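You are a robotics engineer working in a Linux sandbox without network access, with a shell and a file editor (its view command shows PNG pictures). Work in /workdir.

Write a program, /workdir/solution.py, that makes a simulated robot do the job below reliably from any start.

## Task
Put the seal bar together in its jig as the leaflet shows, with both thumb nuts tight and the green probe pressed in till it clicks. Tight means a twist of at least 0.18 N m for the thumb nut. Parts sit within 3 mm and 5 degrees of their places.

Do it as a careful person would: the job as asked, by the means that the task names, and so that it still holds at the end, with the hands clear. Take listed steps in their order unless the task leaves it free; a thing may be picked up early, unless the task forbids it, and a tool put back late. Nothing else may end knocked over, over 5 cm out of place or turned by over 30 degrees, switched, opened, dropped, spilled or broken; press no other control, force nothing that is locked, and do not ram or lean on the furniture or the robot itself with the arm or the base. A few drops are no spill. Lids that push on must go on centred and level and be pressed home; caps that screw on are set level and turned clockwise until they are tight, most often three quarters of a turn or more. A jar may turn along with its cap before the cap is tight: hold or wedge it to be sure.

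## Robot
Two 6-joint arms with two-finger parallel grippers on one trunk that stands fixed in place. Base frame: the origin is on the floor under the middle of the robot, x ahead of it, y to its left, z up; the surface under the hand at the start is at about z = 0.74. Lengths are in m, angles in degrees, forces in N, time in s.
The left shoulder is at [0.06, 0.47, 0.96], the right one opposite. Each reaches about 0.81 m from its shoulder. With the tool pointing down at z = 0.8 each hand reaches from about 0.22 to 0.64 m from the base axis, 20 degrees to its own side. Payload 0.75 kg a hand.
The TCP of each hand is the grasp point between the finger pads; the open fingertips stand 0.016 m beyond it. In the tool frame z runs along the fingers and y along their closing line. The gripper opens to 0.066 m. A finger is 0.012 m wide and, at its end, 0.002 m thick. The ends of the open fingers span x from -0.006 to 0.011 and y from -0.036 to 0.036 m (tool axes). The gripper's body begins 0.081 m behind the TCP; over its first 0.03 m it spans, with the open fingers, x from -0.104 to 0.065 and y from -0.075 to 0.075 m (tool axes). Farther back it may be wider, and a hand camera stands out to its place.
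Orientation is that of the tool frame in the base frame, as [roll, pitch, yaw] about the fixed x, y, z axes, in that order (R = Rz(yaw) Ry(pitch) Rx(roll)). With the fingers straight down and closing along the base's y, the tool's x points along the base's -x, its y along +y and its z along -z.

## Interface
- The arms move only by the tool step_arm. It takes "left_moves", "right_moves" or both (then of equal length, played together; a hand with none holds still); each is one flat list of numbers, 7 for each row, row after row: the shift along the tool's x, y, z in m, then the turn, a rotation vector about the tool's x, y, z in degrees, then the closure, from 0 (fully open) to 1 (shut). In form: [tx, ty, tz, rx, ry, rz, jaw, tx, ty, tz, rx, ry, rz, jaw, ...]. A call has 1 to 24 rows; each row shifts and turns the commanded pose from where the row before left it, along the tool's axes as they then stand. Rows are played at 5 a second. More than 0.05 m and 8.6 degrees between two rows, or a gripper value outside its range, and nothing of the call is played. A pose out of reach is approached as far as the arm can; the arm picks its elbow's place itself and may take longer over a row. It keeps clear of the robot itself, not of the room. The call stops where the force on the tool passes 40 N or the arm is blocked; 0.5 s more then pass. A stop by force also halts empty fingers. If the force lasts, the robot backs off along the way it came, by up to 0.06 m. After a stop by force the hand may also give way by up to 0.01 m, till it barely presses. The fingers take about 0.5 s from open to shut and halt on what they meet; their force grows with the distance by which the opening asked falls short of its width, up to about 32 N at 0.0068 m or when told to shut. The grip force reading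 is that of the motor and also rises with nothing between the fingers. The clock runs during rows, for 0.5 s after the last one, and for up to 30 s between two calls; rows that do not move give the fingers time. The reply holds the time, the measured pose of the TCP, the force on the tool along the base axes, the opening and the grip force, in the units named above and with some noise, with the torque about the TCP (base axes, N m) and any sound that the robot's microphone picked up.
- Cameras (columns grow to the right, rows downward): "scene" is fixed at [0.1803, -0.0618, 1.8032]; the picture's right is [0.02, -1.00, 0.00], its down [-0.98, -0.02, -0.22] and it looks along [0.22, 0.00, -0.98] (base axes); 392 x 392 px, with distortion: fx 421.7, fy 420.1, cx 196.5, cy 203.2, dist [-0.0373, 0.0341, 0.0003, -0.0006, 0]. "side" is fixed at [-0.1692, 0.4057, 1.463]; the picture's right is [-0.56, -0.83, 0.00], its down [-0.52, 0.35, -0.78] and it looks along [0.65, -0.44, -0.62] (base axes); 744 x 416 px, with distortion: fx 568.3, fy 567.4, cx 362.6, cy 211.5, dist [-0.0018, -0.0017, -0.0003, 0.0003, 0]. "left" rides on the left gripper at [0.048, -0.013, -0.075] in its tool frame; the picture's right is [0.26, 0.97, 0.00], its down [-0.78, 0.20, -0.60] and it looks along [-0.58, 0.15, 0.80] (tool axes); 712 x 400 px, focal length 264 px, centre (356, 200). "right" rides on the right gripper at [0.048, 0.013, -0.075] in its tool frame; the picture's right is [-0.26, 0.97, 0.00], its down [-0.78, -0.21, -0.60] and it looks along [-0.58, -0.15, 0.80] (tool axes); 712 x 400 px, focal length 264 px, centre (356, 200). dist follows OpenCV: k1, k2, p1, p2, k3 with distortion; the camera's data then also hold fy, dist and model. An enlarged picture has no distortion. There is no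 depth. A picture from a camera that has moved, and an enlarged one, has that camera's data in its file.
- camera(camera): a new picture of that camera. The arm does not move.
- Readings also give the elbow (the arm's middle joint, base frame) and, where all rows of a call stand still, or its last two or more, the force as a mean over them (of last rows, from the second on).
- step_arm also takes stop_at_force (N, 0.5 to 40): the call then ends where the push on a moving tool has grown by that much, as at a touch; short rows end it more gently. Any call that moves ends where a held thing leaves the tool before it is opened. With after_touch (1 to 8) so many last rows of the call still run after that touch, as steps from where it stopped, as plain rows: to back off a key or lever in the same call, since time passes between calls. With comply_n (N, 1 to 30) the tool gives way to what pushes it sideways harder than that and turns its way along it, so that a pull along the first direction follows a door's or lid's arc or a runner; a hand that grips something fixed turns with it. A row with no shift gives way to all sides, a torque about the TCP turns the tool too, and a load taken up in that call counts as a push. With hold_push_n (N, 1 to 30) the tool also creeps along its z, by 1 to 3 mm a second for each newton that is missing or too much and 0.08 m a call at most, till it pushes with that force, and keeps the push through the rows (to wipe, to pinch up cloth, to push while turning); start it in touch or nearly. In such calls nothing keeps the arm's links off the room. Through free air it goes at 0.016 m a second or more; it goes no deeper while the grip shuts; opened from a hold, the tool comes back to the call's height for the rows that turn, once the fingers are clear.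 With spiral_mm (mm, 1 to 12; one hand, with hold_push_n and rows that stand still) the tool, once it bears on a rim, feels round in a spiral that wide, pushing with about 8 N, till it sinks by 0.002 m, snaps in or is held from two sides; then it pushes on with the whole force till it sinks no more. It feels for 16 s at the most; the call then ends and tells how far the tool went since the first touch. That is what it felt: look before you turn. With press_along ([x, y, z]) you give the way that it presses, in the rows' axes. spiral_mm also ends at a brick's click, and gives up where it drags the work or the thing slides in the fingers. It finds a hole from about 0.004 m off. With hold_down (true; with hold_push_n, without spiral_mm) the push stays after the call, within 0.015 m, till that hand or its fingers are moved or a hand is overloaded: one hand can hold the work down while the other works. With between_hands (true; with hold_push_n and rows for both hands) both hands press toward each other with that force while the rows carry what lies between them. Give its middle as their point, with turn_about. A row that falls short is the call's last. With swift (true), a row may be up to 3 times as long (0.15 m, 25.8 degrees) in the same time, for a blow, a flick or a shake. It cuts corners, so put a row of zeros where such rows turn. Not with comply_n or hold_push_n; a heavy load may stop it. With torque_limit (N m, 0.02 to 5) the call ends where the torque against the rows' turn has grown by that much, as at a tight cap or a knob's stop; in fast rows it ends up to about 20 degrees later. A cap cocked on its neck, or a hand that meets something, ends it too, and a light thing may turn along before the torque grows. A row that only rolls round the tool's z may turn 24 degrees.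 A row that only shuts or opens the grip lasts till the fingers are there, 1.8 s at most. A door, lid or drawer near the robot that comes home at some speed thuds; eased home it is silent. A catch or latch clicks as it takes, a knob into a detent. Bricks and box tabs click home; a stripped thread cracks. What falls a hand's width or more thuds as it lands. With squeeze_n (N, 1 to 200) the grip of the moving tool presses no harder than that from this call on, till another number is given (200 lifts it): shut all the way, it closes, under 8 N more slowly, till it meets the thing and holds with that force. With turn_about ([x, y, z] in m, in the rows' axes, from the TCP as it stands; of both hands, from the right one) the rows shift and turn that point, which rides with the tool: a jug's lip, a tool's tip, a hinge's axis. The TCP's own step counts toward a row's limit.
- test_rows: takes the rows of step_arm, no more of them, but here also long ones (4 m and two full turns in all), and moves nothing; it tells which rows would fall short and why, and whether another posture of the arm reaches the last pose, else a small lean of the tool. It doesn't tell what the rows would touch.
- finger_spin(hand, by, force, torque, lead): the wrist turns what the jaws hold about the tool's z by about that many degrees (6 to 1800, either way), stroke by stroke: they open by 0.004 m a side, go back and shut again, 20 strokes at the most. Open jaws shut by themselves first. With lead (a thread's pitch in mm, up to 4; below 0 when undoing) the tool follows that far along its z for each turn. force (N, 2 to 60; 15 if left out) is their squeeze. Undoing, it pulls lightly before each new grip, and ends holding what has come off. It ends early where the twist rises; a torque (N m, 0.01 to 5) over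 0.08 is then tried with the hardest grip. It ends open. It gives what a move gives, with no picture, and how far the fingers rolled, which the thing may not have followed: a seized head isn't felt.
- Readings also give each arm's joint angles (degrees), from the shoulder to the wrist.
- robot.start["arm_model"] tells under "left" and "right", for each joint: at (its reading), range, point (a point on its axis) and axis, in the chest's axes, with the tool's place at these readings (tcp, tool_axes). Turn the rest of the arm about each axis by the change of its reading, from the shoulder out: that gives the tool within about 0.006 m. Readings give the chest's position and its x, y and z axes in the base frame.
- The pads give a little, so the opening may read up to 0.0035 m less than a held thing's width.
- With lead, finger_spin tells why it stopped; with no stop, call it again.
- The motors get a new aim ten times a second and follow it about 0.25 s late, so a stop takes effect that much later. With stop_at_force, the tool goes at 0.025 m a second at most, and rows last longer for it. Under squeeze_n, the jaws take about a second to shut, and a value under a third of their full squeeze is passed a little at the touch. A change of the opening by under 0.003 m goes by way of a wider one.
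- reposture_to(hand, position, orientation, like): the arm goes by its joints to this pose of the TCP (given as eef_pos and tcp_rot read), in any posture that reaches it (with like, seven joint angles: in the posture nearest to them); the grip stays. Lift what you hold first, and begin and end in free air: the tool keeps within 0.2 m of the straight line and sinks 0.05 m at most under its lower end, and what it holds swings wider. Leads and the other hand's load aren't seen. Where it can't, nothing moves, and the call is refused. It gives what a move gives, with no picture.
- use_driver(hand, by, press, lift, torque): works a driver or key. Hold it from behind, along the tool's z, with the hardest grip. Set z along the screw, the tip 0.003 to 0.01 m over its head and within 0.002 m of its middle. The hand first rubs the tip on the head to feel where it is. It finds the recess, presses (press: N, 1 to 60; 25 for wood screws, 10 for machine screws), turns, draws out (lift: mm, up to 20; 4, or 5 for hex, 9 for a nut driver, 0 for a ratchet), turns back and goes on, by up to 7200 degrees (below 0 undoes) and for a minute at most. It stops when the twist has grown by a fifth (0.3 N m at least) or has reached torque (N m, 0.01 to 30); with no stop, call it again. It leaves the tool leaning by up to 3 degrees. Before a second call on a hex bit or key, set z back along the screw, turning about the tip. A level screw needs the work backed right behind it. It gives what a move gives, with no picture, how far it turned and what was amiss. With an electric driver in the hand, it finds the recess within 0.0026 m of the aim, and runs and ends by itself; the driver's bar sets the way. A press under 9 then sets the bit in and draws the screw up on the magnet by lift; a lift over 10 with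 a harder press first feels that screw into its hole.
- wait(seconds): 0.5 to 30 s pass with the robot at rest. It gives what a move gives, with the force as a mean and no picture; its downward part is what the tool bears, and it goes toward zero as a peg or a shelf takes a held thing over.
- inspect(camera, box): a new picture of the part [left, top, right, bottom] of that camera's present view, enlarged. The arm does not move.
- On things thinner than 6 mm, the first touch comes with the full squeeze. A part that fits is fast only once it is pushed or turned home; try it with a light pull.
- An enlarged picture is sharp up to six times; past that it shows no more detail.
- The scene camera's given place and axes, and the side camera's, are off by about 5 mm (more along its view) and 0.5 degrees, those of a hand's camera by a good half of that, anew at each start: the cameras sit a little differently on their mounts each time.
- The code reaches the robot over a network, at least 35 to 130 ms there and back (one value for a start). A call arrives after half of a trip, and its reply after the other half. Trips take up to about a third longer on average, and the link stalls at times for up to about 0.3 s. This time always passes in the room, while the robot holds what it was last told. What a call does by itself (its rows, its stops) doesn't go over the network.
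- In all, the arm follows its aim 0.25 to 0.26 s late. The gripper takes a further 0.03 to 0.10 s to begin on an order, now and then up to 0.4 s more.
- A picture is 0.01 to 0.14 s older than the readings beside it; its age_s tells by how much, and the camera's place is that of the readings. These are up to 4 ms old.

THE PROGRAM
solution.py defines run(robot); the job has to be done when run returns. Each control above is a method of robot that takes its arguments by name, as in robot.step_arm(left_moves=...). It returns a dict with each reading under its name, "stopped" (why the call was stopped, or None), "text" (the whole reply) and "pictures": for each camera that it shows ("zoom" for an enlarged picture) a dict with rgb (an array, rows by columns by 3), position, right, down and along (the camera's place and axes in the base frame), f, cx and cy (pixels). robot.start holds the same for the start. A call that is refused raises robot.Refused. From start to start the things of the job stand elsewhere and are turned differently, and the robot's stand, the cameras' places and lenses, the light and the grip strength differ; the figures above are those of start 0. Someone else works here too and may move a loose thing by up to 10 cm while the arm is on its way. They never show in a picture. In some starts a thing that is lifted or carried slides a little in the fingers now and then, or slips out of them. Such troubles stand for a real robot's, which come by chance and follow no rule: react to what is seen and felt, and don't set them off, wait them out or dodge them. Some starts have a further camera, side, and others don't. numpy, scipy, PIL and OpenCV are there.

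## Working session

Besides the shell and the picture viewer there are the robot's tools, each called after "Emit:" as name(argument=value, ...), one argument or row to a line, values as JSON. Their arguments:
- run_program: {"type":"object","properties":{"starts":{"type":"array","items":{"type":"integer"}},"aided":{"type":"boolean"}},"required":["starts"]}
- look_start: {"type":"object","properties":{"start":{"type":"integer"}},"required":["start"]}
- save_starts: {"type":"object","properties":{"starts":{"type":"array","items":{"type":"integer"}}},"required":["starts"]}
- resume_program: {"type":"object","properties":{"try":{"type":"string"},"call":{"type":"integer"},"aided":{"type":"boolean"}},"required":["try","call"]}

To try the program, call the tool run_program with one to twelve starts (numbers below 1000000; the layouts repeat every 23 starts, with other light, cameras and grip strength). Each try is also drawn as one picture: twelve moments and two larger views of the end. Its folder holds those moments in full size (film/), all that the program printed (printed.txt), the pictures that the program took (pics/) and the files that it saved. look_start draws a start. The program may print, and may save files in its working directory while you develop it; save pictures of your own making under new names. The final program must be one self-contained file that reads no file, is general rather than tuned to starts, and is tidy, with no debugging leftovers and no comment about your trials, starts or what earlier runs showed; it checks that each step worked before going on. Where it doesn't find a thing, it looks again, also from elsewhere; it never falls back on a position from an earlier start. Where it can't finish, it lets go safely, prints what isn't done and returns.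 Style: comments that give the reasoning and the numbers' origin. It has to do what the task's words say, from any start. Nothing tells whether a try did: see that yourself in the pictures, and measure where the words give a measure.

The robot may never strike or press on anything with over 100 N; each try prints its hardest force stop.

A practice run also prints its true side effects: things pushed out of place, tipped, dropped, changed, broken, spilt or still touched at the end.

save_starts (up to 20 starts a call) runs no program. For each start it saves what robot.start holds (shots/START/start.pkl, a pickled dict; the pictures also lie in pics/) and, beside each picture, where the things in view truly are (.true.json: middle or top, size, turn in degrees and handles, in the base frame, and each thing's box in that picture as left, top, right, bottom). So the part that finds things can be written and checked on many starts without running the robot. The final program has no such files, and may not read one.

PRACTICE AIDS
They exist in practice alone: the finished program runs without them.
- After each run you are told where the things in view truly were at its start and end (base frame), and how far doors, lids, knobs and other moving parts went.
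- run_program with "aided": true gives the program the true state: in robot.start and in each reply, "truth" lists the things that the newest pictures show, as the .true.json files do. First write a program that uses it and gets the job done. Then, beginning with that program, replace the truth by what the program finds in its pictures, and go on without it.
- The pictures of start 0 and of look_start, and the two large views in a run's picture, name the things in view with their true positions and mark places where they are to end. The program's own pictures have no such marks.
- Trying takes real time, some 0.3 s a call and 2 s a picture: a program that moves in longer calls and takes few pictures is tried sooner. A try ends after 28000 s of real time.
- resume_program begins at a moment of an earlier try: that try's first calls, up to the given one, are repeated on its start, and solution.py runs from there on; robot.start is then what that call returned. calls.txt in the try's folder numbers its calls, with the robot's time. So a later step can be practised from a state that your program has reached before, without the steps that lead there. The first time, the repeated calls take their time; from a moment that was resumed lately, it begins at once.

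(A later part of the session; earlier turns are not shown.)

```bash
cd /workdir && cat src/g_plan.py
```

```text
# ---------------------------------------------------------------- how to hold things

class Kind:
    """A kind of part, with its sizes in mm.  It is pinched across its x; its seats are places
    in the bar's frame, each with a turn about x."""

    def __init__(self, name, shape, width, rest, yaws, seats, above, turns, grips, shallower, fall=0, proud=0):
        grips, costs = grips
        self.name, self.shape, self.width = name, shape, width * MM
        self.yaws = yaws                        # the ways it may point on the bench
        self.rest = frame(rest * MM * EZ)       # as it lies on the bench
        self.seats = [frame(np.array(seat[:3]) * MM, rot(EX, seat[3])) for seat in seats]
        self.above = above * MM                 # over its seat by this much, it touches nothing
        self.turns = frame(R=np.array(turns))   # those that leave it looking the same
        self.shallower = shallower * MM         # how much higher it may be pinched
        self.fall = fall * MM                   # from how high it may be let go
        self.proud = proud * MM                 # how high it stands till it is turned or pressed home
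        self.skin = skin(shape.solids, 6)
        self.middle = (self.skin.min(0) + self.skin.max(0)) / 2
        body = np.array([apply(grip, BODY) for grip in grips])
        apart = np.min([solid.distance(body).min(1) for solid in shape.solids], axis=0) > 4 * MM
        self.grips, self.costs = np.array(grips)[apart], np.array(costs)[apart]


def pinches(places, height, lowest, leans, rolls, off_centre):
    """Poses of the tool in a part's frame, and their costs.  The tool leans about the closing
    line and aims at (0, place, height); the lower corner of a fingertip gets down to lowest."""
    grips, costs = [], []
    for place, lean, roll in product(places, leans, rolls):
        R = rot(EX, lean) @ leaning(90, 0, roll)
        beyond = (height - lowest - 5 * abs(np.sin(rad(lean)))) / np.cos(rad(lean))
        grips.append(frame((np.array([0, place, height]) + R[:, 2] * (beyond - 16)) * MM, R))
        costs.append(off_centre * abs(place) + (lean / 25) ** 2)
    return grips, costs


def either_way_up(height, above, below):
    """Pinches from above, and those from below for a part so many mm high that has turned over."""
    return above[0] + [turned_over(height) @ grip for grip in below[0]], above[1] + below[1]


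BODY = skin(GRIPPER, 12)
LEANS, HALF_TURN = range(-56, 57, 4), [np.eye(3), rot(EZ, 180)]
# The fingers cannot follow a heater into its groove, so it rolls the last millimetres by itself.
# Its seat is midway between the ends of groove and pocket.
HEATER = Kind("heater", make_heater(), width=12.5, rest=7.3, yaws=range(0, 360, 3),
              seats=[(x, -14.5, BAR_TOP, 0) for x in (GROOVE_X, -GROOVE_X)], above=12,
              turns=[rot(EY, a) for a in range(0, 360, 6)],
              grips=pinches(range(-30, 46, 10), 0, -4, LEANS, (0, 180), 0.15), shallower=1.5, fall=9)
CLAMP = Kind("clamp", make_slab(16, LIGHT), width=54, rest=0, yaws=range(0, 180, 3),
             seats=[(0, 0, BAR_TOP, 0)], above=STUD_TOP - BAR_TOP, turns=HALF_TURN,
             grips=either_way_up(16, *[pinches(range(-48, 49, 6), 10, 2, LEANS, (0,), 0.4)] * 2), shallower=7, fall=10)
PLATE = Kind("plate", make_slab(10, BROWN), width=54, rest=0, yaws=range(0, 180, 3),
             seats=[(0, 0, CLAMP_TOP, 0)], above=STUD_TOP - CLAMP_TOP, turns=HALF_TURN,
             grips=pinches(range(-48, 49, 6), 7, 1.5, LEANS, (0,), 0.2), shallower=2.5, fall=4)
# A nut slides down its stud till the thread takes, 6 mm above the plate.
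NUT = Kind("nut", make_nut(), width=27.3, rest=0, yaws=[0],
           seats=[(0, y, PLATE_TOP, 0) for y in (STUD_Y, -STUD_Y)], above=STUD_TOP - PLATE_TOP,
           turns=[rot(EZ, a) for a in range(0, 360, 10)],
           grips=either_way_up(19, pinches((0,), 13, 4, LEANS, (0,), 0), pinches((0,), 6, 1, LEANS, (0,), 0)),
           shallower=5, proud=6)
# The probe lies down but goes in upright, so the tool leans toward its tip both times.
# Friction holds it for the last 14 mm.
PROBE = Kind("probe", make_probe(), width=18, rest=9, yaws=range(0, 360, 6),
             seats=[(0, 0, PLATE_TOP + 19, 90)], above=33, turns=[rot(EY, a) for a in range(0, 360, 10)],
             grips=pinches((2,), 0, -6.5, LEANS, (0, 180), 0), shallower=5.7, proud=14)


def locate_part(kind, pose, shots, sigma, solids):
    """Like locate.  A slab taken to lie one hole farther on still shows two thirds of its
    edges, so a middling fit is tried against its neighbours."""
    fits = [locate(kind.shape, pose, shots, sigma, solids=solids)]
    if kind in (CLAMP, PLATE) and fits[0].share < 0.75:
        for y in -STUD_Y, STUD_Y:
            fits.append(locate(kind.shape, fits[0].pose @ frame(y * MM * EY), shots, sigma, solids=solids))
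    return best(fits)


def come_to_rest(kind, middle, R, up, ground):
    """A part turned by R whose middle is on a line of sight, lowered along it till it touches
    and tipped so that it gets lowest."""
    pitches = [0] if kind is NUT else range(-32, 33, 4)
    rolls = range(-56, 57, 8) if kind in (CLAMP, PLATE) else [0]
    turned = np.array([R @ rot(EX, pitch) @ rot(EY, roll) for pitch, roll in product(pitches, rolls)])
    heights = np.full(len(turned), TABLE + 0.13)
    for _ in range(30):
        poses = frame(middle + np.outer(heights - middle[2], up) - turned @ kind.middle, turned)
        heights -= np.clip(ground.clearance(poses, kind.skin[::1 + len(kind.skin) // 500], -2), 0, 6 * MM)
    return poses[heights.argmin()]


def ways_to_lie(kind, pose, up, ground):
    """The poses in which a fallen part may be if it shows at this one.  A nut may also stand
    on its head or its rim, or lean on rim and boss; a rod's two ends are easily confused."""
    if kind is NUT:
        turns = [np.eye(3), rot(EX, 180)]
        turns += [rot(EZ, yaw) @ rot(EX, tilt) for tilt in (45, 90) for yaw in range(0, 360, 40)]
    else:
        turns = [turn @ pose[:3, :3] for turn in HALF_TURN[:1 if kind in (CLAMP, PLATE) else 2]]
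    return [come_to_rest(kind, apply(pose, kind.middle), R, up, ground) for R in turns]


def hand_room(poses, opening, ground):
    """For poses of the hand: by how much it must be raised to clear the ground, and a mark
    for the room that it then has."""
    points = skin(fingers(opening), 5)
    lacking = 0.9 * MM - ground.clearance(poses, points, 1), 3 * MM - ground.clearance(poses, BODY, 5)
    raised = np.maximum(0, np.maximum(*lacking))
    poses = shifted(poses, np.outer(raised, EZ))
    fingers_free = ground.clearance(poses, points, 5) > 0
    return raised, 4 * fingers_free + np.clip(ground.clearance(poses, BODY, 12) / MM, -10, 16) / 3


def rate(arm, kind, grips, pose, ground, opening, give, heights=(0, 0.03), grace=0):
    """For each grip of a part at this pose: the mark of the best way to hold it so, and the
    tool's pose then.  The tool may stay higher by give, and must reach the two heights above it.
    A grip never comes out quite as planned, so one already made gets some mm and degrees of grace."""
    tools = pose @ kind.turns @ grips[:, None]
    marks = np.full(tools.shape[:2], -np.inf)
    fit = (tools[..., 2, 2] < -0.2) & (abs(tools[..., 2, 1]) < 0.72)
    if fit.any():
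        room = np.minimum(*(arm.room(arm.joints_for(shifted(tools[fit], up * EZ))) for up in heights)) + grace
        fit[fit], room = room > 0, room[room > 0]
    if fit.any():
        raised, mark = hand_room(tools[fit], opening, ground)
        # One finger lower than the other, or the hand held higher, makes the grip less sure.
        mark += 2.5 * np.sqrt(np.minimum(room, 14)) - 12 * abs(tools[fit][:, 2, 1]) - raised / MM
        marks[fit] = np.where(raised <= give + grace * MM, mark, -np.inf)
        tools[fit] = shifted(tools[fit], np.outer(raised, EZ))
    return marks.max(1), tools[np.arange(len(tools)), marks.argmax(1)]


def rate_place(arm, kind, grips, target, ground, grace=0):
    return rate(arm, kind, grips, target, ground, kind.width + 5 * MM, max(kind.fall, kind.proud),
                (kind.fall, kind.above + 5 * MM), grace)


class Move:
    """One arm taking a part from the tool pose pick, with the fingers so far open, to a target."""

    def __init__(self, mark, arm, pick, opening, target):
        self.mark, self.arm, self.pick, self.opening, self.target = mark, arm, pick, opening, target


def plan_move(arms, kind, pose, target, ground, whim=0):
    """The best move of a part to the target in one grip, or None.  The marks are shaken
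    by whim, so that a grip that has failed is not chosen over and over."""
    moves, rng = [], np.random.default_rng(whim)
    for arm in arms:
        there = rate_place(arm, kind, kind.grips, target, ground)[0] - kind.costs
        good = np.argsort(-there)[:min(120, np.isfinite(there).sum())]
        for spare, cost in ((12, 0), (6, 5)) if len(good) else ():
            opening = min(WIDEST, kind.width + spare * MM)
            here, picks = rate(arm, kind, kind.grips[good], pose, ground, opening, kind.shallower)
            marks = here + there[good] - cost + whim * rng.uniform(-1, 1, len(good))
            if np.isfinite(marks.max()):
                moves.append(Move(marks.max(), arm, picks[marks.argmax()], opening, target))
    return max(moves, key=lambda move: move.mark, default=None)


def can_take(arms, kind, pose, ground):
    opening = min(WIDEST, kind.width + 6 * MM)
    return any(np.isfinite(rate(arm, kind, kind.grips, pose, ground, opening, kind.shallower)[0].max()) for arm in arms)


def spots(kind, pose, free, ground, seat):
    """Poses on free parts of the bench; first the roomy ones in front of the bar, where both arms
    reach.  One grip turns a part by a quarter at the most, so one that is upside down is stood on edge."""
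    room = cv2.distanceTransform((free & (ground.heights < TABLE + MM)).astype(np.uint8), cv2.DIST_L2, 5) * MM
    rest, yaws = kind.rest, [yaw for yaw in kind.yaws if yaw % 30 == 0]
    if kind in (CLAMP, NUT) and pose[2, 2] < -0.5:
        rest, yaws = frame(kind.skin[:, 1].max() * EZ, rot(EX, 90)), range(0, 360, 30)
    found = []
    for (x, y), yaw in product(GRID[::30, ::30][room[::30, ::30] > 0.02], yaws):
        T = frame((x, y, TABLE), rot(EZ, yaw)) @ rest
        margin = room[cells(apply(T, kind.skin))].min()
        if margin > 8 * MM:
            away = np.hypot(x - min(0.4, seat[0, 3] - 0.12), y - 0.5 * seat[1, 3])
            found.append((away + 10 * max(0, 22 * MM - margin), T))
    return [T for _, T in sorted(found, key=lambda spot: spot[0])]


def plan_detour(arms, kind, pose, seat, ground, free, whim, least):
    """A move to a place on the bench from which some arm can bring the part to its seat, by
    a move whose mark is above the least."""
    found = []
    for spot in spots(kind, pose, free, ground, seat)[:250] if can_take(arms, kind, pose, ground) else ():
        first = plan_move(arms, kind, pose, spot, ground, whim)
        second = first and plan_move(arms, kind, spot, seat, ground)
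        if second and second.mark > least:
            found.append((first.mark + second.mark, first))
            if len(found) == 6:
                break
    return max(found, key=lambda f: f[0])[1] if found else None


def plan_stroke(arms, seat, ground):
    """The arm and the tool's poses for the longest clockwise stroke round a nut on this seat.
    Few studs can be reached from straight above, so the leaning hand swings round the stud."""
    turns, strokes = frame(seat[:3, 3], spin(EZ, rad(np.arange(360, -360, -4)))), []
    for arm, grip, cost in ((arm, *pair) for arm in arms for pair in zip(*pinches((0,), 15, 6, LEANS, (0,), 0))):
        tools = turns @ grip
        fit = np.minimum(*(arm.room(arm.joints_for(shifted(tools, up * EZ))) for up in (0, 0.02))) > 2
        fit[fit] = ground.clearance(tools[fit], BODY, 12) > 8 * MM
        ends = np.flatnonzero(np.diff(np.r_[0, fit, 0])).reshape(-1, 2)
        # Between a fifteenth of a turn and half a turn, in steps of 4 degrees.
        strokes += [(min(b - a, 46) - cost, arm, tools[a:b][:46]) for a, b in ends if b - a > 6]
    if not strokes:
        raise Trouble("no hand can turn it")
    return max(strokes, key=lambda stroke: stroke[0])[1:]


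def plan_press(arms, point, ground, way):
    """The arm and the most upright pose that put the lower corner of the shut fingertips on a point
    and let them go on by way; or None."""
    leaned = [rot(EX, lean) @ leaning(90, 0) for lean in LEANS]
    leaned = np.array([frame(R=R) @ frame(np.array([np.clip(40 * R[2, 0], -4, 4), 0, -16]) * MM) for R in leaned])
    tools = (frame(point, spin(EZ, rad(np.arange(0, 360, 10)))) @ leaned[:, None]).reshape(-1, 4, 4)
    hand = np.vstack([BODY] + [point for point in skin(fingers(0), 5) if point[2] < -4 * MM])
    clear = np.min([ground.clearance(shifted(tools, t * way), hand, 5) for t in (0, 0.5, 1)], axis=0) > 3 * MM
    marks = np.clip(ground.clearance(tools, BODY, 12) / MM, 0, 40) / 8 - 40 * tools[:, 2, 2]
    # To press hard, the soft arm must aim some 40 mm below what it touches; dragging takes less.
    ends = [along + up * EZ for along in (0, way) for up in (-0.005 if way.any() else -0.04, 0.03)]
    presses = []
    for arm in arms:
        room = np.min([arm.room(arm.joints_for(shifted(tools, end))) for end in ends], axis=0)
        fit = clear & (room > 0)
        presses += [(mark, (arm, tool)) for mark, tool in zip((marks + np.minimum(room, 10))[fit], tools[fit])]
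    return max(presses, key=lambda press: press[0])[1] if presses else None


def plan_drag(arms, kind, pose, ground, bar):
    """The point on top of a part, and a shift over the free bench after which a hand can take it even
    if it has lagged by a third.  Short shifts toward the room in front of the bar are tried first."""
    with_part = ground.plus(kind.shape.solids_at(pose))
    top = np.r_[pose[:2, 3], with_part.heights[cells(pose[:3, 3])]]
    inward = unit((bar[:3, 3] - 0.12 * EX - top) * [1, 1, 0])
    ways = [length * MM * way for length in (45, 75) for way in ring(EZ, 16)]
    for way in sorted(ways, key=lambda way: norm(way) / 0.05 - unit(way) @ inward):
        poses = shifted(pose, np.outer(span(1 / 3, 1, 7), way))
        if ground.clearance(poses, kind.skin, -2).min() > -2 * MM and plan_press(arms, top, with_part, way):
            if all(can_take(arms, kind, there, ground) for there in poses[[3, 6]]):
                return top, way
    raise Trouble("no hand can take it")
```

```bash
cd /workdir && sed -n 1,380p src/h_job.py
```

```text
# ---------------------------------------------------------------- the job

RACK_SEAT = 20 * MM                             # height of a heater's axis in the rack
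STROKE_OPENING = 0.04                           # 6 mm clear of a nut on either side
# Views of the bar that bend each joint differently: azimuth, tilt, roll and distance.
FIRST_LOOKS = ((0, 30, 0, 0.3), (0, 30, 0, 0.24), (30, 45, 0, 0.22), (-25, 40, 60, 0.2),
               (30, 35, 140, 0.2), (30, 35, -140, 0.2), (-20, 30, -70, 0.2))


class Part:
    """A part that is not on its seat yet."""

    def __init__(self, kind, pose, fallen=False):
        self.kind, self.pose, self.fallen = kind, pose, fallen

    def solids(self):
        return self.kind.shape.solids_at(self.pose)


class Load:
    """A part in a hand; held is its pose in the tool's frame."""

    def __init__(self, arm, kind, held):
        self.arm, self.kind, self.held = arm, kind, held

    @property
    def pose(self):
        return self.arm.pose @ self.held

    def tool_for(self, pose, up=0):
        return shifted(pose, up * EZ) @ inv(self.held)


def ray_up(shot, T):
    """The step toward the camera that raises a thing by 1."""
    ray = shot.pose[:3, 3] - T[:3, 3]
    return ray / ray[2]


def on_bench(kind, pose, up=EZ):
    """One camera judges depth badly; but no part reaches below the bench top."""
    return shifted(pose, max(0, TABLE - apply(pose, kind.skin)[:, 2].min()) * up)


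def above(tool, up, back=0):
    """So many mm up from a pose of the tool and back along it.  The way is square to the
    closing line, so the open fingers slide past what is between them."""
    return shifted(tool, (up * unit(EZ - tool[2, 1] * tool[:3, 1]) - back * tool[:3, 2]) * MM)


class Job:
    def __init__(self, robot):
        self.robot = robot
        self.arms = [Arm(robot, name) for name in ("left", "right")]
        self.eyes = Eyes(robot, {arm.name: arm for arm in self.arms})
        self.unplaced = [(kind, seat) for kind in (HEATER, CLAMP, PLATE, NUT, PROBE) for seat in kind.seats]
        self.stack = BAR                        # the bar with all that is on it
        self.standing = []                      # a nut or the probe that is on it but not yet home
        self.bar = self.free = None
        self.fixtures = {}                      # the poses of the rack and the stand
        self.loose = []
        self.load = None
        self.at_bar = None                      # where the part in work was last known over the bar
        self.in_work, self.mishaps = None, 0    # its kind, and how often it has given trouble
        self.hints = []                         # poses in which it has been since
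        self.latest = self.earlier = None       # the scene camera's pictures, now and before it was lifted
        # Till the bench has been seen, all on it is taken to be a hand's width high.
        self.bench = Relief(np.full(GRID.shape[:2], TABLE + 0.1, np.float32))

    # -- what lies where

    def solids(self, *but):
        if self.bar is None:
            return []
        fixed = [solid for shape, pose in self.fixtures.items() for solid in shape.solids_at(pose)]
        loose = [solid for part in self.loose if part not in but for solid in part.solids()]
        return self.stack.solids_at(self.bar) + self.standing + fixed + loose

    def ground(self, *but):
        return self.bench.plus(self.solids(*but))

    def misfit(self, kind, target, pose):
        """How a part lies against its target, whichever way round: mm and degrees in the bar's axes."""
        target, pose = inv(self.bar) @ target, inv(self.bar) @ pose
        miss = min((offset(target @ turn, pose) for turn in kind.turns), key=lambda miss: norm(miss[3:]))
        return np.r_[miss[:3] / MM, deg(miss[3:]) * [1, kind is not HEATER, kind not in (NUT, PROBE)]]

    def other(self, arm):
        return self.arms[arm is self.arms[0]]

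    def parked(self, arm):
        return norm(arm.pose[:3, 3] - (0.27, -0.47 * arm.side, 1.03)) < 0.04

    def park(self, *arms):
        """Take hands out of the scene camera's view of the parts, the higher one first.  Folded up
        so, an arm lags in other ways than at work, and nothing is to be learnt from that."""
        for arm in sorted(arms, key=lambda arm: -arm.pose[2, 3]):
            if not self.parked(arm):
                arm.travel(frame((0.27, -0.47 * arm.side, 1.03), leaning(0, 0)), self.ground(), pace=35, free=False,
                           beside=self.other(arm).solids() * (self.bar is not None))

    def find(self, kind, count, camera, shots):
        """Add parts of a kind that lie on the bench to the loose ones, till there are so many."""
        for guess in candidates(kind.shape, kind.rest, shots, kind.yaws, count + 7):
            found = [part for part in self.loose if part.kind is kind]
            if len(found) >= count:
                break
            if kind is HEATER and RACK in self.fixtures and norm((guess - self.fixtures[RACK])[:2, 3]) < 0.06:
                guess = shifted(guess, (RACK_SEAT - kind.rest[2, 3]) * ray_up(shots[0], guess))
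            if min(s.distance(np.r_[guess[:2, 3], TABLE + 5 * MM]) for s in BAR.solids_at(self.bar)) < 2 * MM:
                continue
            shot = self.eyes.close_up(camera, apply(guess, kind.shape.patches[:, :3]))
            # The plate often leans on a rest.
            sigma = spread((4, 4, 0.5), (7, 7, 3)) if kind is PLATE else spread((3, 3, 0.1), (0.1, 0.1, 3))
            fit = locate(kind.shape, shifted(guess, 4 * MM * ray_up(shot, guess) * (kind is PLATE)), [shot], sigma)
            new = all(norm((fit.pose - part.pose)[:3, 3]) > 12 * MM for part in found)
            if new and fit.share > (0.25 if kind is PROBE else 0.48):
                self.loose.append(Part(kind, on_bench(kind, fit.pose, ray_up(shot, fit.pose))))

    def find_fallen(self, kind, count, shots):
        """After a mishap a part may lie any way up and on other things.  Seek it where the scene
        has changed, and measure it from two sides unless it lies as parts usually do."""
        usual = [part for part in self.loose if part.kind is kind]
        self.loose = [part for part in self.loose if part.kind is not kind]
        ground, solids = self.ground(), self.solids()
        news = [shot.news(earlier) for shot, earlier in zip(shots, self.earlier)]
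        guesses = candidates(kind.shape, kind.rest, news, kind.yaws, 3) + [part.pose for part in usual]
        guesses += candidates(kind.shape, kind.rest, shots, kind.yaws, count + 1) * (len(usual) < count)
        places = [[pose] + ways_to_lie(kind, pose, ray_up(shots[0], pose), ground) for pose in guesses]
        seen = []
        for poses in places + [[pose] for pose in self.hints[-2:]]:
            shot = self.eyes.close_up("scene", apply(poses[-1], kind.skin), 25 * MM)
            sigma = spread((4, 4, 1.5), (3, 3, 12) if kind is NUT else (5, 5, 3))
            fit = best(locate(kind.shape, pose, [shot], sigma, apply(pose, kind.middle), solids) for pose in poses)
            seen.append((fit, poses, shot))
        filled = [seat for seat in kind.seats if all(seat is not empty for _, empty in self.unplaced)]
        taken = [apply(self.bar @ seat, kind.middle) for seat in filled]
        for fit, poses, shot in sorted(seen, key=lambda s: -s[0].found * s[0].share):
            middle = apply(fit.pose, kind.middle)
            if len(taken) == len(kind.seats) or fit.share < (0.25 if kind is PROBE else 0.35):
                break
            if all(norm((middle - other)[:2]) > kind.width for other in taken):
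                same = [part for part in usual if abs(self.misfit(kind, part.pose, fit.pose)).max() < 5]
                part = same[0] if same and self.mishaps < 2 else self.examine(kind, [fit.pose] + poses, shot)
                if part:
                    part.fallen = not same
                    self.loose.append(part)
                    taken.append(middle)

    def examine(self, kind, poses, from_above):
        """Measure a part that is in one of these poses, adding a view from the side."""
        arm = self.arms[int(poses[0][1, 3] < self.bar[1, 3])]
        self.watch(arm, kind, poses[0])
        if norm((poses[0] - self.bar)[:3, 3]) < 0.15:
            self.eyes.sight(arm, self.stack, self.bar, kind.shape.solids_at(poses[0]))
        shots = [self.eyes.close_up(arm.name, apply(poses[0], kind.skin), 25 * MM), from_above]
        self.park(arm)
        sigma, solids = spread((4, 4, 6), (6, 6, 12 if kind is NUT else 3)), self.solids()
        fit = best(locate(kind.shape, pose, shots, sigma, apply(pose, kind.middle), solids) for pose in poses)
        dprint('EXAMINED', kind.name, round(fit.share, 2), fit.found, apply(fit.pose, kind.middle) * 1e3, fit.pose[:3, 1].round(2), fit.pose[:3, 2].round(2))
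        # Two views tell the height to 3 mm, so what fits only well below the bench top is something else.
        if fit.share > 0.4 and apply(fit.pose, kind.skin)[:, 2].min() > TABLE - 10 * MM:
            self.hints.append(fit.pose)
            return Part(kind, on_bench(kind, fit.pose))
        return None

    def survey(self):
        """Find the parts that are still to go on, and what else stands in the way."""
        self.park(*self.arms)
        shots = self.eyes.overview()
        self.latest = [shot.rgb for shot in shots]
        self.earlier = self.earlier or self.latest
        self.fixtures = {}
        for shape in RACK, STAND:
            fits = [locate(shape, guess, shots, spread((3, 3, 0.1), (0.1, 0.1, 3)))
                    for guess in candidates(shape, frame(), shots, range(0, 180, 4), 2)]
            if fits and best(fits).share > 0.45:
                self.fixtures[shape] = best(fits).pose
        kinds, self.loose = [kind for kind, _ in self.unplaced], []
        for kind in dict.fromkeys(kinds):
            self.find(kind, kinds.count(kind), "scene", shots)
        count = kinds.count(self.in_work)
        if count and (self.mishaps or sum(part.kind is self.in_work for part in self.loose) < count):
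            self.find_fallen(self.in_work, count, shots)
        self.bench, self.free = relief(shots, self.bar, self.solids())
        dprint('SURVEY', [(p.kind.name + '!' * p.fallen, ((p.pose - self.bar)[:3, 3] / MM).round().tolist()) for p in self.loose])

    def look_round(self, kind):
        """Seek a part with the hands' cameras, where the scene camera does not see it."""
        for arm, (ahead, aside) in product(self.arms, ((0.06, 0.05), (0, 0.28), (-0.14, 0.1))):
            point = self.bar[:3, 3] + (ahead, -aside * arm.side, 0)
            pose = arm.looking_at(point, heading(point - shoulder(arm.side)), 25, 0, 0.3)
            if all(part.kind is not kind for part in self.loose) and arm.room(arm.joints_for(pose)) > 0:
                self.park(self.other(arm))
                arm.opening = WIDEST
                arm.travel(pose, self.ground())
                self.find(kind, 1, arm.name, [self.eyes.shot(arm.name)])

    def begin(self):
        """Find everything, and let each arm learn its errors by looking at the bar from several
        postures, the first ones well clear of everything."""
        self.park(*self.arms)
        if self.bar is None:
            self.bar = self.eyes.find_bar()
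        self.survey()
        middle, ground = apply(self.bar, [0, -0.014, 0.03]), self.ground()
        for arm in self.arms:
            azimuth, tips_found = heading(middle - shoulder(arm.side)), False
            for aside, tilt, roll, distance in FIRST_LOOKS:
                pose = arm.looking_at(middle, azimuth + aside * arm.side, tilt, roll, distance)
                if arm.room(arm.joints_for(pose)) > 0:
                    arm.travel(pose, ground)
                    tips_found = tips_found or self.eyes.find_fingertips(arm)
                    dprint('TIPS', arm.name, tips_found, (arm.mount - arm.given_mount)[:3, 3] * 1e3)
                    self.eyes.sight(arm, self.stack, self.bar)
            self.park(arm)
            if len(arm.sightings) < 2 or not tips_found:
                raise Trouble("the " + arm.name + " hand's camera does not make out the bar and the fingers")

    # -- picking up

    def plan(self, parts, seat, direct):
        """The part to take next and its move: if direct, to the seat where one grip gets it there;
        else to a better place on the bench.  That is also worth while where the grip would be poor
        (a good one has a mark of 30): pinched near its end, the heavy clamp droops and jams."""
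        plans = [(plan_move(self.arms, p.kind, p.pose, seat, self.ground(p), self.mishaps), p) for p in parts if direct]
        mark = max((move.mark for move, _ in plans if move), default=-np.inf)
        if mark < 15:
            detours = [(plan_detour(self.arms, p.kind, p.pose, seat, self.ground(p), self.free, self.mishaps,
                                    least=mark + 12), p) for p in parts]
            plans = detours if any(move for move, _ in detours) else plans
        return max((plan for plan in plans if plan[0]), key=lambda plan: plan[0].mark, default=(None, parts[0]))

    def approach(self, parts, seat, direct):
        """Bring a hand over one of the parts, and measure that part with the hand's camera."""
        for _ in range(4):
            move, part = self.plan(parts, seat, direct)
            if move is None:
                self.drag(part)
                raise Trouble("no hand could take it where it lay")
            arm, kind, expected = move.arm, part.kind, part.pose
            self.park(self.other(arm))
            arm.opening = move.opening
            # From here the camera sees what the fingers are to pinch.
            hovers = [above(move.pick, 25, back) for back in (30, 15, 0)]
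            arm.travel(max(hovers, key=lambda pose: min(0, arm.room(arm.joints_for(pose)))), self.ground())
            shot = self.eyes.close_up(arm.name, apply(expected, kind.skin), 15 * MM)
            tilt = 6 if kind is PLATE else 0.7
            sigma = spread((4, 4, 3 if kind is PLATE else 1.5), (tilt, tilt, 3))
            fit = locate_part(kind, expected, [shot], sigma, self.solids(part))
            # The two cameras agree to 7 mm on a part that no one has moved.
            if fit.share < 0.45 or norm((fit.pose - expected)[:2, 3]) > 12 * MM:
                raise Trouble("it is no longer where it was")
            part.pose = on_bench(kind, fit.pose, ray_up(shot, fit.pose) / 2)
            move.pick = part.pose @ inv(expected) @ move.pick
            # The room round the fingers was judged for the expected pose.
            if (abs(offset(expected, part.pose)) < spread((6, 6, 2.5), (2, 2, 5))).all():
                return move, part
            part.pose = on_bench(kind, part.pose)
        raise Trouble("it does not lie still")

    def pick(self, parts, seat, direct=True):
        """Pinch one of the parts and lift it.  Returns where it is to go."""
        self.in_work = parts[0].kind
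        move, part = self.approach(parts, seat, direct)
        arm, kind = move.arm, part.kind
        dprint('MOVE', kind.name, arm.name, round(move.mark), 'direct' if move.target is seat else move.target[:3, 3], deg(arm.joints_for(move.pick)).round(), inv(part.pose) @ move.pick[:, 3])
        arm.settle(above(move.pick, 20), 1.5)
        # Someone may have moved it meanwhile, and a finger would land on it.
        shot = self.eyes.close_up(arm.name, apply(part.pose, kind.skin))
        if locate(kind.shape, part.pose, [shot], spread(1.5, 1), solids=self.solids(part)).share < 0.35:
            raise Trouble("it is no longer where it was")
        arm.move(move.pick, 5, free=False)
        arm.settle(move.pick, 1.2)
        arm.relax()
        dprint('   at pick', show(move.pick, arm.pose), arm.upthrust)
        if norm((arm.pose - move.pick)[:3, 3]) > 5 * MM:
            raise Trouble("the hand does not get down to it")
        held = inv(arm.pose) @ part.pose
        arm.grip(0, 5)
        dprint('   gap', arm.gap, 'held', held[:3, 3] * 1e3)
        if not -4.5 * MM < arm.gap - kind.width < 2 * MM:
            raise Trouble("the fingers missed it")
        self.loose.remove(part)
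        self.earlier = self.latest
        self.hints += [part.pose] * part.fallen
        self.load = Load(arm, kind, shifted(held, -held[1, 3] * EY))
        # A part that hangs on a stud must come off it straight.
        lowest = self.ground().clearance(part.pose, kind.skin, 1) if part.fallen else 0
        arm.move(shifted(arm.pose, np.clip(5 * MM - lowest, 25 * MM, 50 * MM) * EZ), 5)
        self.look_at_load()
        return move.target

    def feel_load(self):
        if self.load.arm.gap < self.load.kind.width - 4.5 * MM:
            raise Trouble("it slipped out")

    def look_at_load(self):
        """Measure the part in the fingers: it can slide between the pads and swivel on them."""
        arm, kind = self.load.arm, self.load.kind
        self.feel_load()
        shot = self.eyes.close_up(arm.name, apply(self.load.pose, kind.skin))
        shot.pose = arm.mount
        fits = []
        for slide, swivel in ((2, 4), (5, 12)):
            if not fits or fits[0].share < 0.6:
                sigma = spread((slide, 0.7, slide), (1.5, swivel, 1.5))
                fits.append(locate(kind.shape, self.load.held, [shot], sigma, 10 * MM * EZ))
        self.load.held = best(fits).pose

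    # -- putting down

    def carry(self, target):
        """Bring the load over the target.  Returns the lowest pose to which the hand can take it."""
        load, ground = self.load, self.ground()
        marks, tools = rate_place(load.arm, load.kind, inv(load.held)[None], target, ground, grace=1.9)
        dprint('   place mark', marks, 'raised', (tools[0] @ load.held - target)[2, 3] * 1e3)
        if not np.isfinite(marks[0]):
            raise Trouble("it cannot be set down as it is held")
        goal = tools[0] @ load.held
        up = target[2, 3] + load.kind.above + 12 * MM - goal[2, 3]
        load.arm.travel(load.tool_for(goal, up), ground, apply(load.held, load.kind.skin), pace=15)
        self.look_at_load()
        return goal

    def let_go(self, arm):
        """Open the fingers a little and draw them away, first straight up."""
        self.load = None
        arm.relax()
        arm.grip(min(WIDEST, arm.gap + 8 * MM), 4)
        there = arm.pose
        for pose in shifted(there, 25 * MM * EZ), shifted(there, 25 * MM * EZ - 30 * MM * there[:3, 2]):
            if arm.room(arm.line(pose)).min() > -3:
                arm.move(pose, 6)

    def put_down(self, spot):
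        """Lay the load on the bench."""
        goal, load = self.carry(spot), self.load
        load.arm.settle(load.tool_for(goal, 10 * MM), 2)
        load.arm.sink(load.tool_for(goal, -5 * MM), 4)
        self.loose.append(Part(load.kind, load.pose))
        self.hints.append(load.pose)
        self.let_go(load.arm)

    def lay_down(self):
        """Be rid of the load: level if the grip allows it, else as it hangs in the upright hand."""
        arm, kind, held, ground = self.load.arm, self.load.kind, self.load.held, self.ground()
        places = spots(kind, self.load.pose, self.free, ground, self.bar)
        for spot in places:
            if np.isfinite(rate_place(arm, kind, inv(held)[None], spot, ground)[0][0]):
                return self.put_down(spot)
        points = np.vstack([apply(held, kind.skin), skin(fingers(arm.gap), 5)])
        for spot in places:
            tool = frame(spot[:3, 3], leaning(heading(spot[:3, 3] - shoulder(arm.side)), 10))
            tool = shifted(tool, -ground.clearance(tool, points, 1) * EZ)
            if arm.room(arm.joints_for(tool)) > 3:
                arm.travel(shifted(tool, 20 * MM * EZ), ground, points, pace=15)
                arm.sink(tool, 4)
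                return self.let_go(arm)
        raise Trouble("there is no place to lay it down")

    def make_room(self):
        """Move those parts now that the growing stack would put out of the hands' reach."""
        for _ in range(len(self.unplaced)):
            self.survey()
            stack, doomed = [], [(part, self.bar @ part.kind.seats[0]) for part in self.loose if part.fallen]
            for kind, seat in self.unplaced:
                doomed += [(part, self.bar @ seat) for part in self.loose if part.kind is kind
                           and not can_take(self.arms, kind, part.pose, self.ground(part).plus(stack))
                           and can_take(self.arms, kind, part.pose, self.ground(part))]
                # The stack counts as 15 mm higher, to leave room for a second try after a slip.
                stack += kind.shape.solids_at(shifted(self.bar @ seat, 15 * MM * EZ))
            if not doomed:
                return
            self.put_down(self.pick([doomed[0][0]], doomed[0][1], direct=False))

    # -- fitting a part to the bar
```

```bash
cd /workdir && sed -n 380,713p src/h_job.py
```

```text
    def watch(self, watcher, kind, pose):
        """Bring a free hand to where it sees a part at the bar."""
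        ground, other = self.ground().plus(kind.shape.solids_at(pose)), self.other(watcher).solids()
        watcher.opening = WIDEST
        lookout = self.eyes.lookout(watcher, kind.shape, pose, self.stack, self.bar, ground.plus(other))
        watcher.travel(lookout, ground, beside=other)
        watcher.relax()

    def look_at_bar(self, kind, pose):
        """Pictures of a part at the bar, from the scene camera and the hands that are out."""
        points, load = apply(pose, kind.skin), kind.shape.solids_at(pose)
        # The plate has play on the studs, so the stud or hole itself has the last word.
        guide = self.stack.around(self.unplaced[0][1][:3, 3], 5 * MM) if kind.proud else None
        shots = []
        for arm in self.arms:
            if not self.parked(arm):
                far = norm(arm.pose[:3, 3] - pose[:3, 3]) > 0.09
                shots += self.eyes.sight(arm, self.stack, self.bar, load, points if far and guide else None, guide)[-1:]
        if not shots:
            raise Trouble("the hands' cameras do not make out the bar")
        return shots + [self.eyes.close_up("scene", points)]

    def measure(self, kind, poses, shots, doubt):
        """Measure a part at the bar, to be expected within so many mm and degrees of one of the poses."""
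        fits = []
        for wider, pose in product((1, 3), poses):
            if wider == 1 or max(fit.share for fit in fits) < 0.5:
                sigma = wider * spread(doubt, doubt)
                fits.append(locate_part(kind, pose, shots, sigma, self.stack.solids_at(self.bar)))
        return best(fits)

    def measure_load(self):
        """Measure the load against the bar.  Returns by how much it is not where it was thought."""
        load = self.load
        load.arm.relax()
        self.feel_load()
        shots = self.look_at_bar(load.kind, load.pose)
        fit, thought = self.measure(load.kind, [load.pose], shots, 1.5), load.pose
        if fit.share < 0.35:
            raise Trouble("the cameras do not make it out in the hand")
        load.held, self.at_bar = inv(load.arm.pose) @ fit.pose, fit.pose
        return norm((fit.pose - thought)[:3, 3])

    def lower(self, goal, left, enough):
        """Lower the load till it is within enough of its goal.  Where it catches on an edge it is
        lifted a little and tried again, each time to another side; the holes have 1 mm of play."""
        arm, drift = self.load.arm, np.zeros(3)
        leads = arm.sag, arm.slack
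        for aside in [0 * EX, 0 * EX, *0.9 * ring(EZ, 4), *1.9 * ring(EZ, 6)]:
            # A stud that holds the load back must not be taken for lag in the joints.
            arm.sag, arm.slack = leads
            aim = shifted(self.load.tool_for(goal), MM * aside - 0.6 * drift)
            arm.settle(shifted(aim, (left + 2.5 * MM) * EZ), 0.5)
            left = arm.sink(aim, 3)
            drift = (arm.pose - aim)[:3, 3] * [1, 1, 0]
            self.feel_load()
            if left < enough:
                return True
            dprint('   CAUGHT', left * 1e3)
        return False

    def lift_off(self):
        """Draw the load up off the bar, and return whether it came.  One that has wedged on the
        studs is let go there, for it is the hand that holds it cocked."""
        load = self.load
        top = (self.bar @ self.unplaced[0][1])[2, 3] + load.kind.above + 12 * MM
        try:
            load.arm.move(shifted(load.arm.pose, max(0, top - load.pose[2, 3]) * EZ), 5)
        except Trouble:
            self.let_go(load.arm)
            return False
        self.at_bar = None
        return True

    def insert(self, target):
        """Set the load on its seat, and let go once the cameras show it there."""
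        load = self.load
        arm, kind = load.arm, load.kind
        for lengthwise in (0.6, 1, 1.4):
            goal = self.carry(target)
            self.at_bar = load.pose
            clear = target[2, 3] + kind.above - goal[2, 3]
            self.watch(self.other(arm), kind, load.pose)
            for up in (9, 4, 4, 4):
                arm.settle(load.tool_for(goal, clear + up * MM), 1)
                moved = self.measure_load()
                dprint('   over', self.misfit(kind, target, load.pose).round(1))
                if up == 4 and moved < 1.5 * MM:
                    break
            checkpoint(self, kind.name + '_over')
            # With 1.1 mm of play in holes 16 mm deep, the clamp wedges at 4 degrees.
            if kind is CLAMP and abs(self.misfit(kind, target, load.pose)[3:5]).max() > 3:
                raise Trouble("it does not hang level")
            lowest = max((goal - target)[2, 3], kind.proud - MM)
            goal = shifted(goal, (lowest - (goal - target)[2, 3]) * EZ)
            # 18 mm down the studs a slab is past their step, and more tries would only wedge it.
            enough = max(max(kind.proud, kind.fall, lowest) + 2.5 * MM, kind.above - 18 * MM) - lowest
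            if self.lower(goal, target[2, 3] + kind.above - goal[2, 3], enough):
                # Studs and holes guide the others.  A heater falls free, and has 1 mm of play lengthwise;
                # where the arm cannot creep so finely, a fingertip draws it in afterwards.
                for _ in range(4 if kind is HEATER else 1):
                    self.measure_load()
                    miss = self.misfit(kind, target, load.pose)
                    dprint('   before release', miss.round(1))
                    highest = (lowest + enough) / MM + 2
                    bounds = (1.5, lengthwise, 13.5, 2, 2, 1.2) if kind is HEATER else (3, 3, highest, 6, 6, 3)
                    if (abs(miss) < bounds).all():
                        return self.let_go(arm)
                    if kind is HEATER:
                        arm.settle(load.tool_for(goal, (load.pose - goal)[2, 3] + MM), 0.5)
            if not self.lift_off():
                return
            self.park(self.other(arm))
            self.look_at_load()
        raise Trouble("it does not go on")

    def on_seat(self, kind, target, pose):
        """Only its height tells that a part is off its stud, for sideways one view may err by 3 mm."""
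        bounds = (2, 5, 4.5, 4, 4, 1.8) if kind is HEATER else (4.5, 4.5, kind.proud / 2 / MM + 3.5, 4, 4, 3)
        return (abs(self.misfit(kind, shifted(target, kind.proud / 2 * EZ), pose)) < bounds).all()

    def seated(self, kind, target):
        """Measure a part that no hand holds.  Returns its pose if it is on its seat, where it may
        still stand proud.  Before it is given up, it is looked at from two more sides."""
        expected = [shifted(target, up * EZ) for up in {kind.proud, 0}]
        for look in range(3):
            out = [arm for arm in self.arms if not self.parked(arm)]
            if look or len(out) < 2:
                nearer_side = self.arms[int(target[1, 3] < 0)]
                far = max(out, key=lambda arm: norm((arm.pose - target)[:3, 3]), default=nearer_side)
                self.watch(self.other(far) if len(out) == 1 else far, kind, expected[0])
            shots = self.look_at_bar(kind, shifted(target, kind.proud / 2 * EZ))
            fit = self.measure(kind, expected, shots, 2)
            dprint('SEATED', kind.name, self.misfit(kind, target, fit.pose).round(1), round(fit.share, 2))
            if fit.share > 0.42 and self.on_seat(kind, target, fit.pose):
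                return fit.pose
            fit = best([fit, self.measure(kind, [self.at_bar], shots, 3)])
            if fit.share > 0.55 and look:
                break
        self.at_bar, self.standing = None, []
        self.hints.append(fit.pose)
        raise Trouble("it is not on its seat")

    def fetch(self, kind):
        """Bring a part to a seat, by way of the bench where one grip will not do.  One that has
        fallen goes first, and stays where it is if it has fallen into a seat."""
        for _ in range(5):
            self.in_work = kind
            self.survey()
            self.look_round(kind)
            parts = [part for part in self.loose if part.kind is kind]
            if not parts:
                raise Trouble("it is not in view")
            if kind is CLAMP and abs(parts[0].pose[2, 2]) > 0.5:
                parts[0].pose = self.eyes.right_way_up(parts[0].pose)
            for part, (k, (other, seat)) in product(parts, enumerate(self.unplaced)):
                if other is kind and self.on_seat(kind, self.bar @ seat, part.pose):
                    self.unplaced.insert(0, self.unplaced.pop(k))
                    self.loose.remove(part)
                    self.at_bar = part.pose
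                    return
            target = self.bar @ self.unplaced[0][1]
            destination = self.pick([part for part in parts if part.fallen] or parts, target)
            if destination is target:
                return self.insert(target)
            self.put_down(destination)
        raise Trouble("no grip gets it to the bar")

    def fit_next(self):
        """Put the next part on the bar, and work on it till the cameras show it all the way down."""
        if self.at_bar is None:
            self.fetch(self.unplaced[0][0])
        kind, seat = self.unplaced[0]
        target = self.bar @ seat
        worked = not kind.proud
        for _ in range(5):
            pose = self.seated(kind, target)
            miss = self.misfit(kind, target, pose)
            if worked and miss[2] + (90 * abs(rad(miss[3])) if kind is HEATER else 0) < 2.2:
                self.stack, self.standing, self.at_bar = self.stack.plus(kind.shape, seat), [], None
                del self.unplaced[0]
                return
            self.standing = kind.shape.solids_at(pose if kind is HEATER else shifted(target, miss[2] * MM * EZ))
            checkpoint(self, kind.name + '_standing')
            if kind is HEATER:
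                self.draw_in(pose, miss[1])
            elif kind is NUT:
                self.tighten(target)
            else:
                self.press(shifted(target, miss[2] * MM * EZ), kind)
            self.standing, worked = [], True
        raise Trouble("it does not go all the way down")

    # -- turning and pressing home

    def touch(self, point, way=0 * EX):
        """Set shut fingertips on a point on top of a part, with room to go on by way."""
        ground = self.ground()
        plan = plan_press(self.arms, point, ground, way)
        if plan is None:
            raise Trouble("no hand can press it")
        arm, tool = plan
        self.park(self.other(arm))
        arm.opening = 0
        arm.travel(shifted(tool, 25 * MM * EZ), ground)
        self.eyes.sight(arm, self.stack, self.bar, self.standing)
        arm.settle(shifted(tool, 5 * MM * EZ), 1)
        arm.sink(shifted(tool, -4 * MM * EZ), 2)
        return arm, tool

    def drag(self, part):
        """Slide a part that no hand can pinch, such as a slab against the deck, under a fingertip."""
        top, way = plan_drag(self.arms, part.kind, part.pose, self.ground(part), self.bar)
        arm, _ = self.touch(top, way)
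        dprint('DRAG', arm.name, way * 1e3, arm.pose[:3, 3], arm.pose[:3, 2], arm.upthrust)
        # The pad grips better than the bench does, once it bears twice the heaviest part's weight.
        arm.move(shifted(arm.pose, way), 3, free=False, bear=8)
        dprint('   dragged', arm.pose[:3, 3], arm.upthrust)
        self.hints.append(shifted(part.pose, way))
        arm.move(shifted(arm.pose, 30 * MM * EZ), 5)

    def draw_in(self, pose, miss):
        """A heater that misses its seat lengthwise by 1 mm has its ceramic end high; a fingertip draws it in."""
        arm, _ = self.touch(apply(pose, [0, 0.014, 0]) + 6.25 * MM * EZ)
        arm.move(shifted(arm.pose, -(miss + 2 * np.sign(miss)) * MM * self.bar[:3, 1] - 5 * MM * EZ), 1, free=False)
        arm.move(shifted(arm.pose, 30 * MM * EZ), 5)

    def feel_twist(self, arm, path):
        """Turn the nut slowly, 4 degrees at a time, and return the greatest twist that it bore.
        The same steps with open fingers show the joints' own friction.  The fingers open while
        still wound up, for a hand that springs back would undo the nut."""
        readings = []
        for opening in (STROKE_OPENING, 0):
            arm.retrace(path)
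            arm.follow(path[1:2], 25)
            arm.grip(opening, 4)
            readings.append([])
            for k, q in enumerate(path[2:12]):
                arm.follow([q], 25, free=False)
                readings[-1].append(arm.twist - (readings[0][k] if opening == 0 else 0))
                if opening == 0 and readings[1][-1] > 0.36:
                    break
        dprint('   twist', np.round(readings[0], 2), np.round(readings[1], 2))
        arm.grip(STROKE_OPENING, 4)
        return max(readings[1])

    def tighten(self, target):
        """Run a nut down its six turns of 1 mm, stroke by stroke, till it bears 0.27 N m:
        the 0.18 asked for and twice the readings' scatter."""
        ground = self.ground()
        arm, tools = plan_stroke(self.arms, target, ground)
        dprint('STROKE', arm.name, len(tools) * 4, deg(arm.joints_for(tools[[0, -1]])).round().tolist())
        self.park(self.other(arm))
        arm.opening = STROKE_OPENING
        for tool in tools[-1], tools[0]:
            arm.travel(shifted(tool, 30 * MM * EZ), ground)
            self.eyes.sight(arm, self.stack, self.bar, self.standing)
        arm.move(shifted(tools[0], 2 * MM * EZ), 5)
        arm.settle(tools[0], 1.5)
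        path, turns = arm.joints_for(tools), 0
        while True:
            arm.grip(0)
            if not -4.5 * MM < arm.gap - NUT.width < 2 * MM:
                raise Trouble("the fingers missed the nut")
            dprint('      from', show(tools[0], arm.pose))
            # Friction lets the hand stray 5 mm upward, which would lift a nut whose thread has not yet taken.
            stopped = arm.follow(path[1:], 25, free=False, bear=4 if turns < 1.5 else 0, torque_limit=0.3)
            turns += 4 * arm.index_on(path) / 360
            dprint('   stroke', round(turns, 2), arm.twist, arm.gap, show(tools[-1], arm.pose), bool(stopped))
            arm.grip(STROKE_OPENING)
            if (stopped or turns > 6.5) and self.feel_twist(arm, path) > 0.27:
                return self.let_go(arm)
            if turns > 9:
                raise Trouble("the nut does not get tight")
            turns += 0.1 * bool(stopped)
            arm.retrace(path)

    def press(self, pose, kind):
        """Press a part down from above.  The probe snaps home at about 10 N; in the pinch it
        would swivel and jam."""
        top = np.r_[pose[:2, 3], apply(pose, kind.skin)[:, 2].max()]
        # A slab has a hole in its middle, so it is pressed beside that.
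        arm, tool = self.touch(top if kind is PROBE else top + 15 * MM * pose[:3, 1])
        arm.heard = ""
        while arm.upthrust < (32 if kind is PROBE and "snap" not in arm.heard else 16):
            # A hand that has sunk so far has slid off, and aims so far ahead would make it leap.
            if arm.pose[2, 3] < tool[2, 3] - 25 * MM or arm.push(tool, 1.5) or deg(abs(arm.aim - arm.q).max()) > 9:
                break
            dprint('   push', show(tool, arm.pose), arm.upthrust)
        arm.move(shifted(tool, 25 * MM * EZ), 5)

    # -- the whole

    def withdraw(self):
        """Lay down what a hand holds, and take both hands away."""
        load = self.load
        if load and load.arm.gap > load.kind.width - 4.5 * MM:
            if self.at_bar is None or self.lift_off():
                self.park(self.other(load.arm))
                self.lay_down()
        self.load = None
        for arm in self.arms:
            if arm.pose[2, 3] < TABLE + 0.14:
                self.let_go(arm)
        self.park(*self.arms)

    def attempt(self, name, step, tries=8):
        """Try a step till it works.  A picture that shows nothing of use can end a fit in a ValueError."""
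        self.in_work, self.hints, self.earlier = None, [], None
        for self.mishaps in range(tries):
            try:
                if self.mishaps:
                    self.withdraw()
                step()
                return True
            except (Trouble, self.robot.Refused, ValueError) as trouble:
                print(f"While {name}: {trouble}")
                checkpoint(self, 'trouble')
        return False

    def work(self):
        going = self.attempt("finding the parts", self.begin) and self.attempt("making room", self.make_room)
        while going and self.unplaced:
            checkpoint(self, 'left%d' % len(self.unplaced))
            going = self.attempt("fitting the " + self.unplaced[0][0].name, self.fit_next)
        if not self.attempt("taking the hands away", self.withdraw):
            print("The hands are not clear.")
        left = ", ".join(kind.name for kind, _ in self.unplaced)
        print("Not fitted: " + left if left else "The seal bar is put together.")


def run(robot):
    Job(robot).work()
```

```bash
cd /workdir && cat q8.py q9.py; ls runs | tail -30; python3 q8.py 2>&1 | tail -30
```

```text
from lib import *
import re
np.set_printoptions(suppress=True,precision=1,linewidth=200)
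lo=np.full(6,999.);hi=-lo; tot=0; low=[]
for d in sorted(glob.glob('runs/0[23]*/log.pkl')):
    try: _,calls=pickle.load(open(d,'rb'))
    except Exception: continue
    for i,c in enumerate(calls):
        tot+=1
        m=[l for l in c['text'].split('\n') if 'reach' in l or 'short' in l or 'clear of' in l]
        if m: print(d.split('/')[1],i,deg(c['aim']),deg(c['q']),m[0][-100:])
        else:
            lo=np.minimum(lo,deg(c['aim'])); hi=np.maximum(hi,deg(c['aim']))
            if deg(c['aim'][2])<16: low.append((d.split('/')[1],i,deg(c['aim'][1:3]).round(1).tolist(),deg(c['q'][1:3]).round(1).tolist()))
print(tot,lo,hi); print(len(low),low[:30])
s=pickle.load(open('shots/0/start.pkl','rb'))
print([j['range'] for j in (s['arm_model']['right']['joints'] if 'joints' in s['arm_model']['right'] else [])] or s['arm_model']['right'])
import glob,re,numpy as np
num=lambda s:[float(x) for x in re.findall(r'-?\d+\.?\d*(?:e-?\d+)?',s)]
for f in sorted(glob.glob('runs/0[23][159]_*/dbg.txt')):
    L=open(f).read().split('\n')
    for i,l in enumerate(L):
        if l.startswith('STROKE'):
            s=l.split(); q=num(l); fr=[];to=[]
            for m in L[i+1:]:
                if m.startswith(('STROKE','SEATED','##')): break
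                if m.strip().startswith('from'): fr.append(num(m)[:3])
                if m.strip().startswith('stroke'): to.append(num(m)[3:6])
            if len(to)>4: print(f.split('/')[1],s[1][0],s[2],'el',q[3],q[9],'z from/to',' '.join('%.1f/%.1f'%(a[2],b[2]) for a,b in zip(fr[:5],to)),'side',round(max(np.hypot(*a[:2]) for a in fr[:4]+to[:4]),1))
031_start78
032_start35
032_start43
032_start44
032_start46
032_start59
032_start71
032_start72
032_start73
032_start76
032_start98
033_start20
033_start9
033_start98
034_start98
035_start98
036_start98
037_start101
037_start121
037_start60
037_start62
037_start63
037_start64
037_start66
037_start67
037_start77
037_start79
037_start84
037_start96
038_start63
023_start4 373 [ 36.9  71.4  18.6  12.8  78.5 -55.2] [ 37.3  70.8  22.3  12.6  76.6 -55.6]  arm can: row 1 (row 1: joint 2 at its end (1 is at the shoulder); short by 0.008 m and 1.0 degrees)
036_start98 38 [-65.9  38.1  94.1   2.   47.1  24.8] [-66.2  37.5  94.1   3.2  47.8  23.2] as the arm can: row 1 (row 1: the arm would meet the robot's body; short by 0.003 m and 0.0 degrees)
036_start98 40 [-65.7  38.6  94.4   1.8  46.9  25.7] [-66.2  37.6  94.2   3.2  47.8  23.2] as the arm can: row 1 (row 1: the arm would meet the robot's body; short by 0.003 m and 0.0 degrees)
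036_start98 42 [-65.5  39.1  94.6   2.   46.6  26.4] [-66.2  37.6  94.2   3.2  47.8  23.2] as the arm can: row 1 (row 1: the arm would meet the robot's body; short by 0.003 m and 0.0 degrees)
35694 [ -82.   -30.9   14.5 -108.7   11.3 -170.6] [ 81.5  73.9 146.9 108.5 119.4 170.3]
5 [('023_start4', 383, [73.7, 15.4], [70.3, 23.8]), ('023_start4', 384, [73.9, 14.5], [70.8, 22.1]), ('023_start4', 385, [70.9, 15.2], [71.9, 17.3]), ('023_start4', 392, [73.2, 15.7], [71.1, 21.5]), ('023_start4', 425, [70.9, 14.9], [69.8, 20.5])]
{'at': [51.49, 14.25, 0.0, 80.83, 0.0, 86.23, 51.14], 'range': [[-175.0, 175.0], [-104.0, 70.0], [0.0, 0.0], [2.0, 178.0], [-175.0, 175.0], [-105.0, 126.0], [-175.0, 175.0]], 'point': [[0.06, -0.47, -0.048], [0.06, -0.47, 0.0], [0.06, -0.47, 0.0], [0.1419, -0.3671, 0.2761], [0.266, -0.2112, 0.2584], [0.328, -0.1332, 0.2495], [0.3265, -0.1351, 0.1448]], 'axis': [[0.0, 0.0, 1.0], [-0.7825, 0.6227, 0.0], [0.0, 0.0, 0.0], [-0.7825, 0.6227, 0.0], [0.6202, 0.7794, -0.0886], [-0.7825, 0.6226, -0.0001], [-0.0142, -0.018, -0.9997]], 'slides': [False, False, False, False, False, False, False], 'tcp': [0.3252, -0.1368, 0.0498], 'tool_axes': [[-0.9999, -0.0051, 0.0135], [-0.0054, 0.9998, -0.0179], [-0.0134, -0.018, -0.9997]]}
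```

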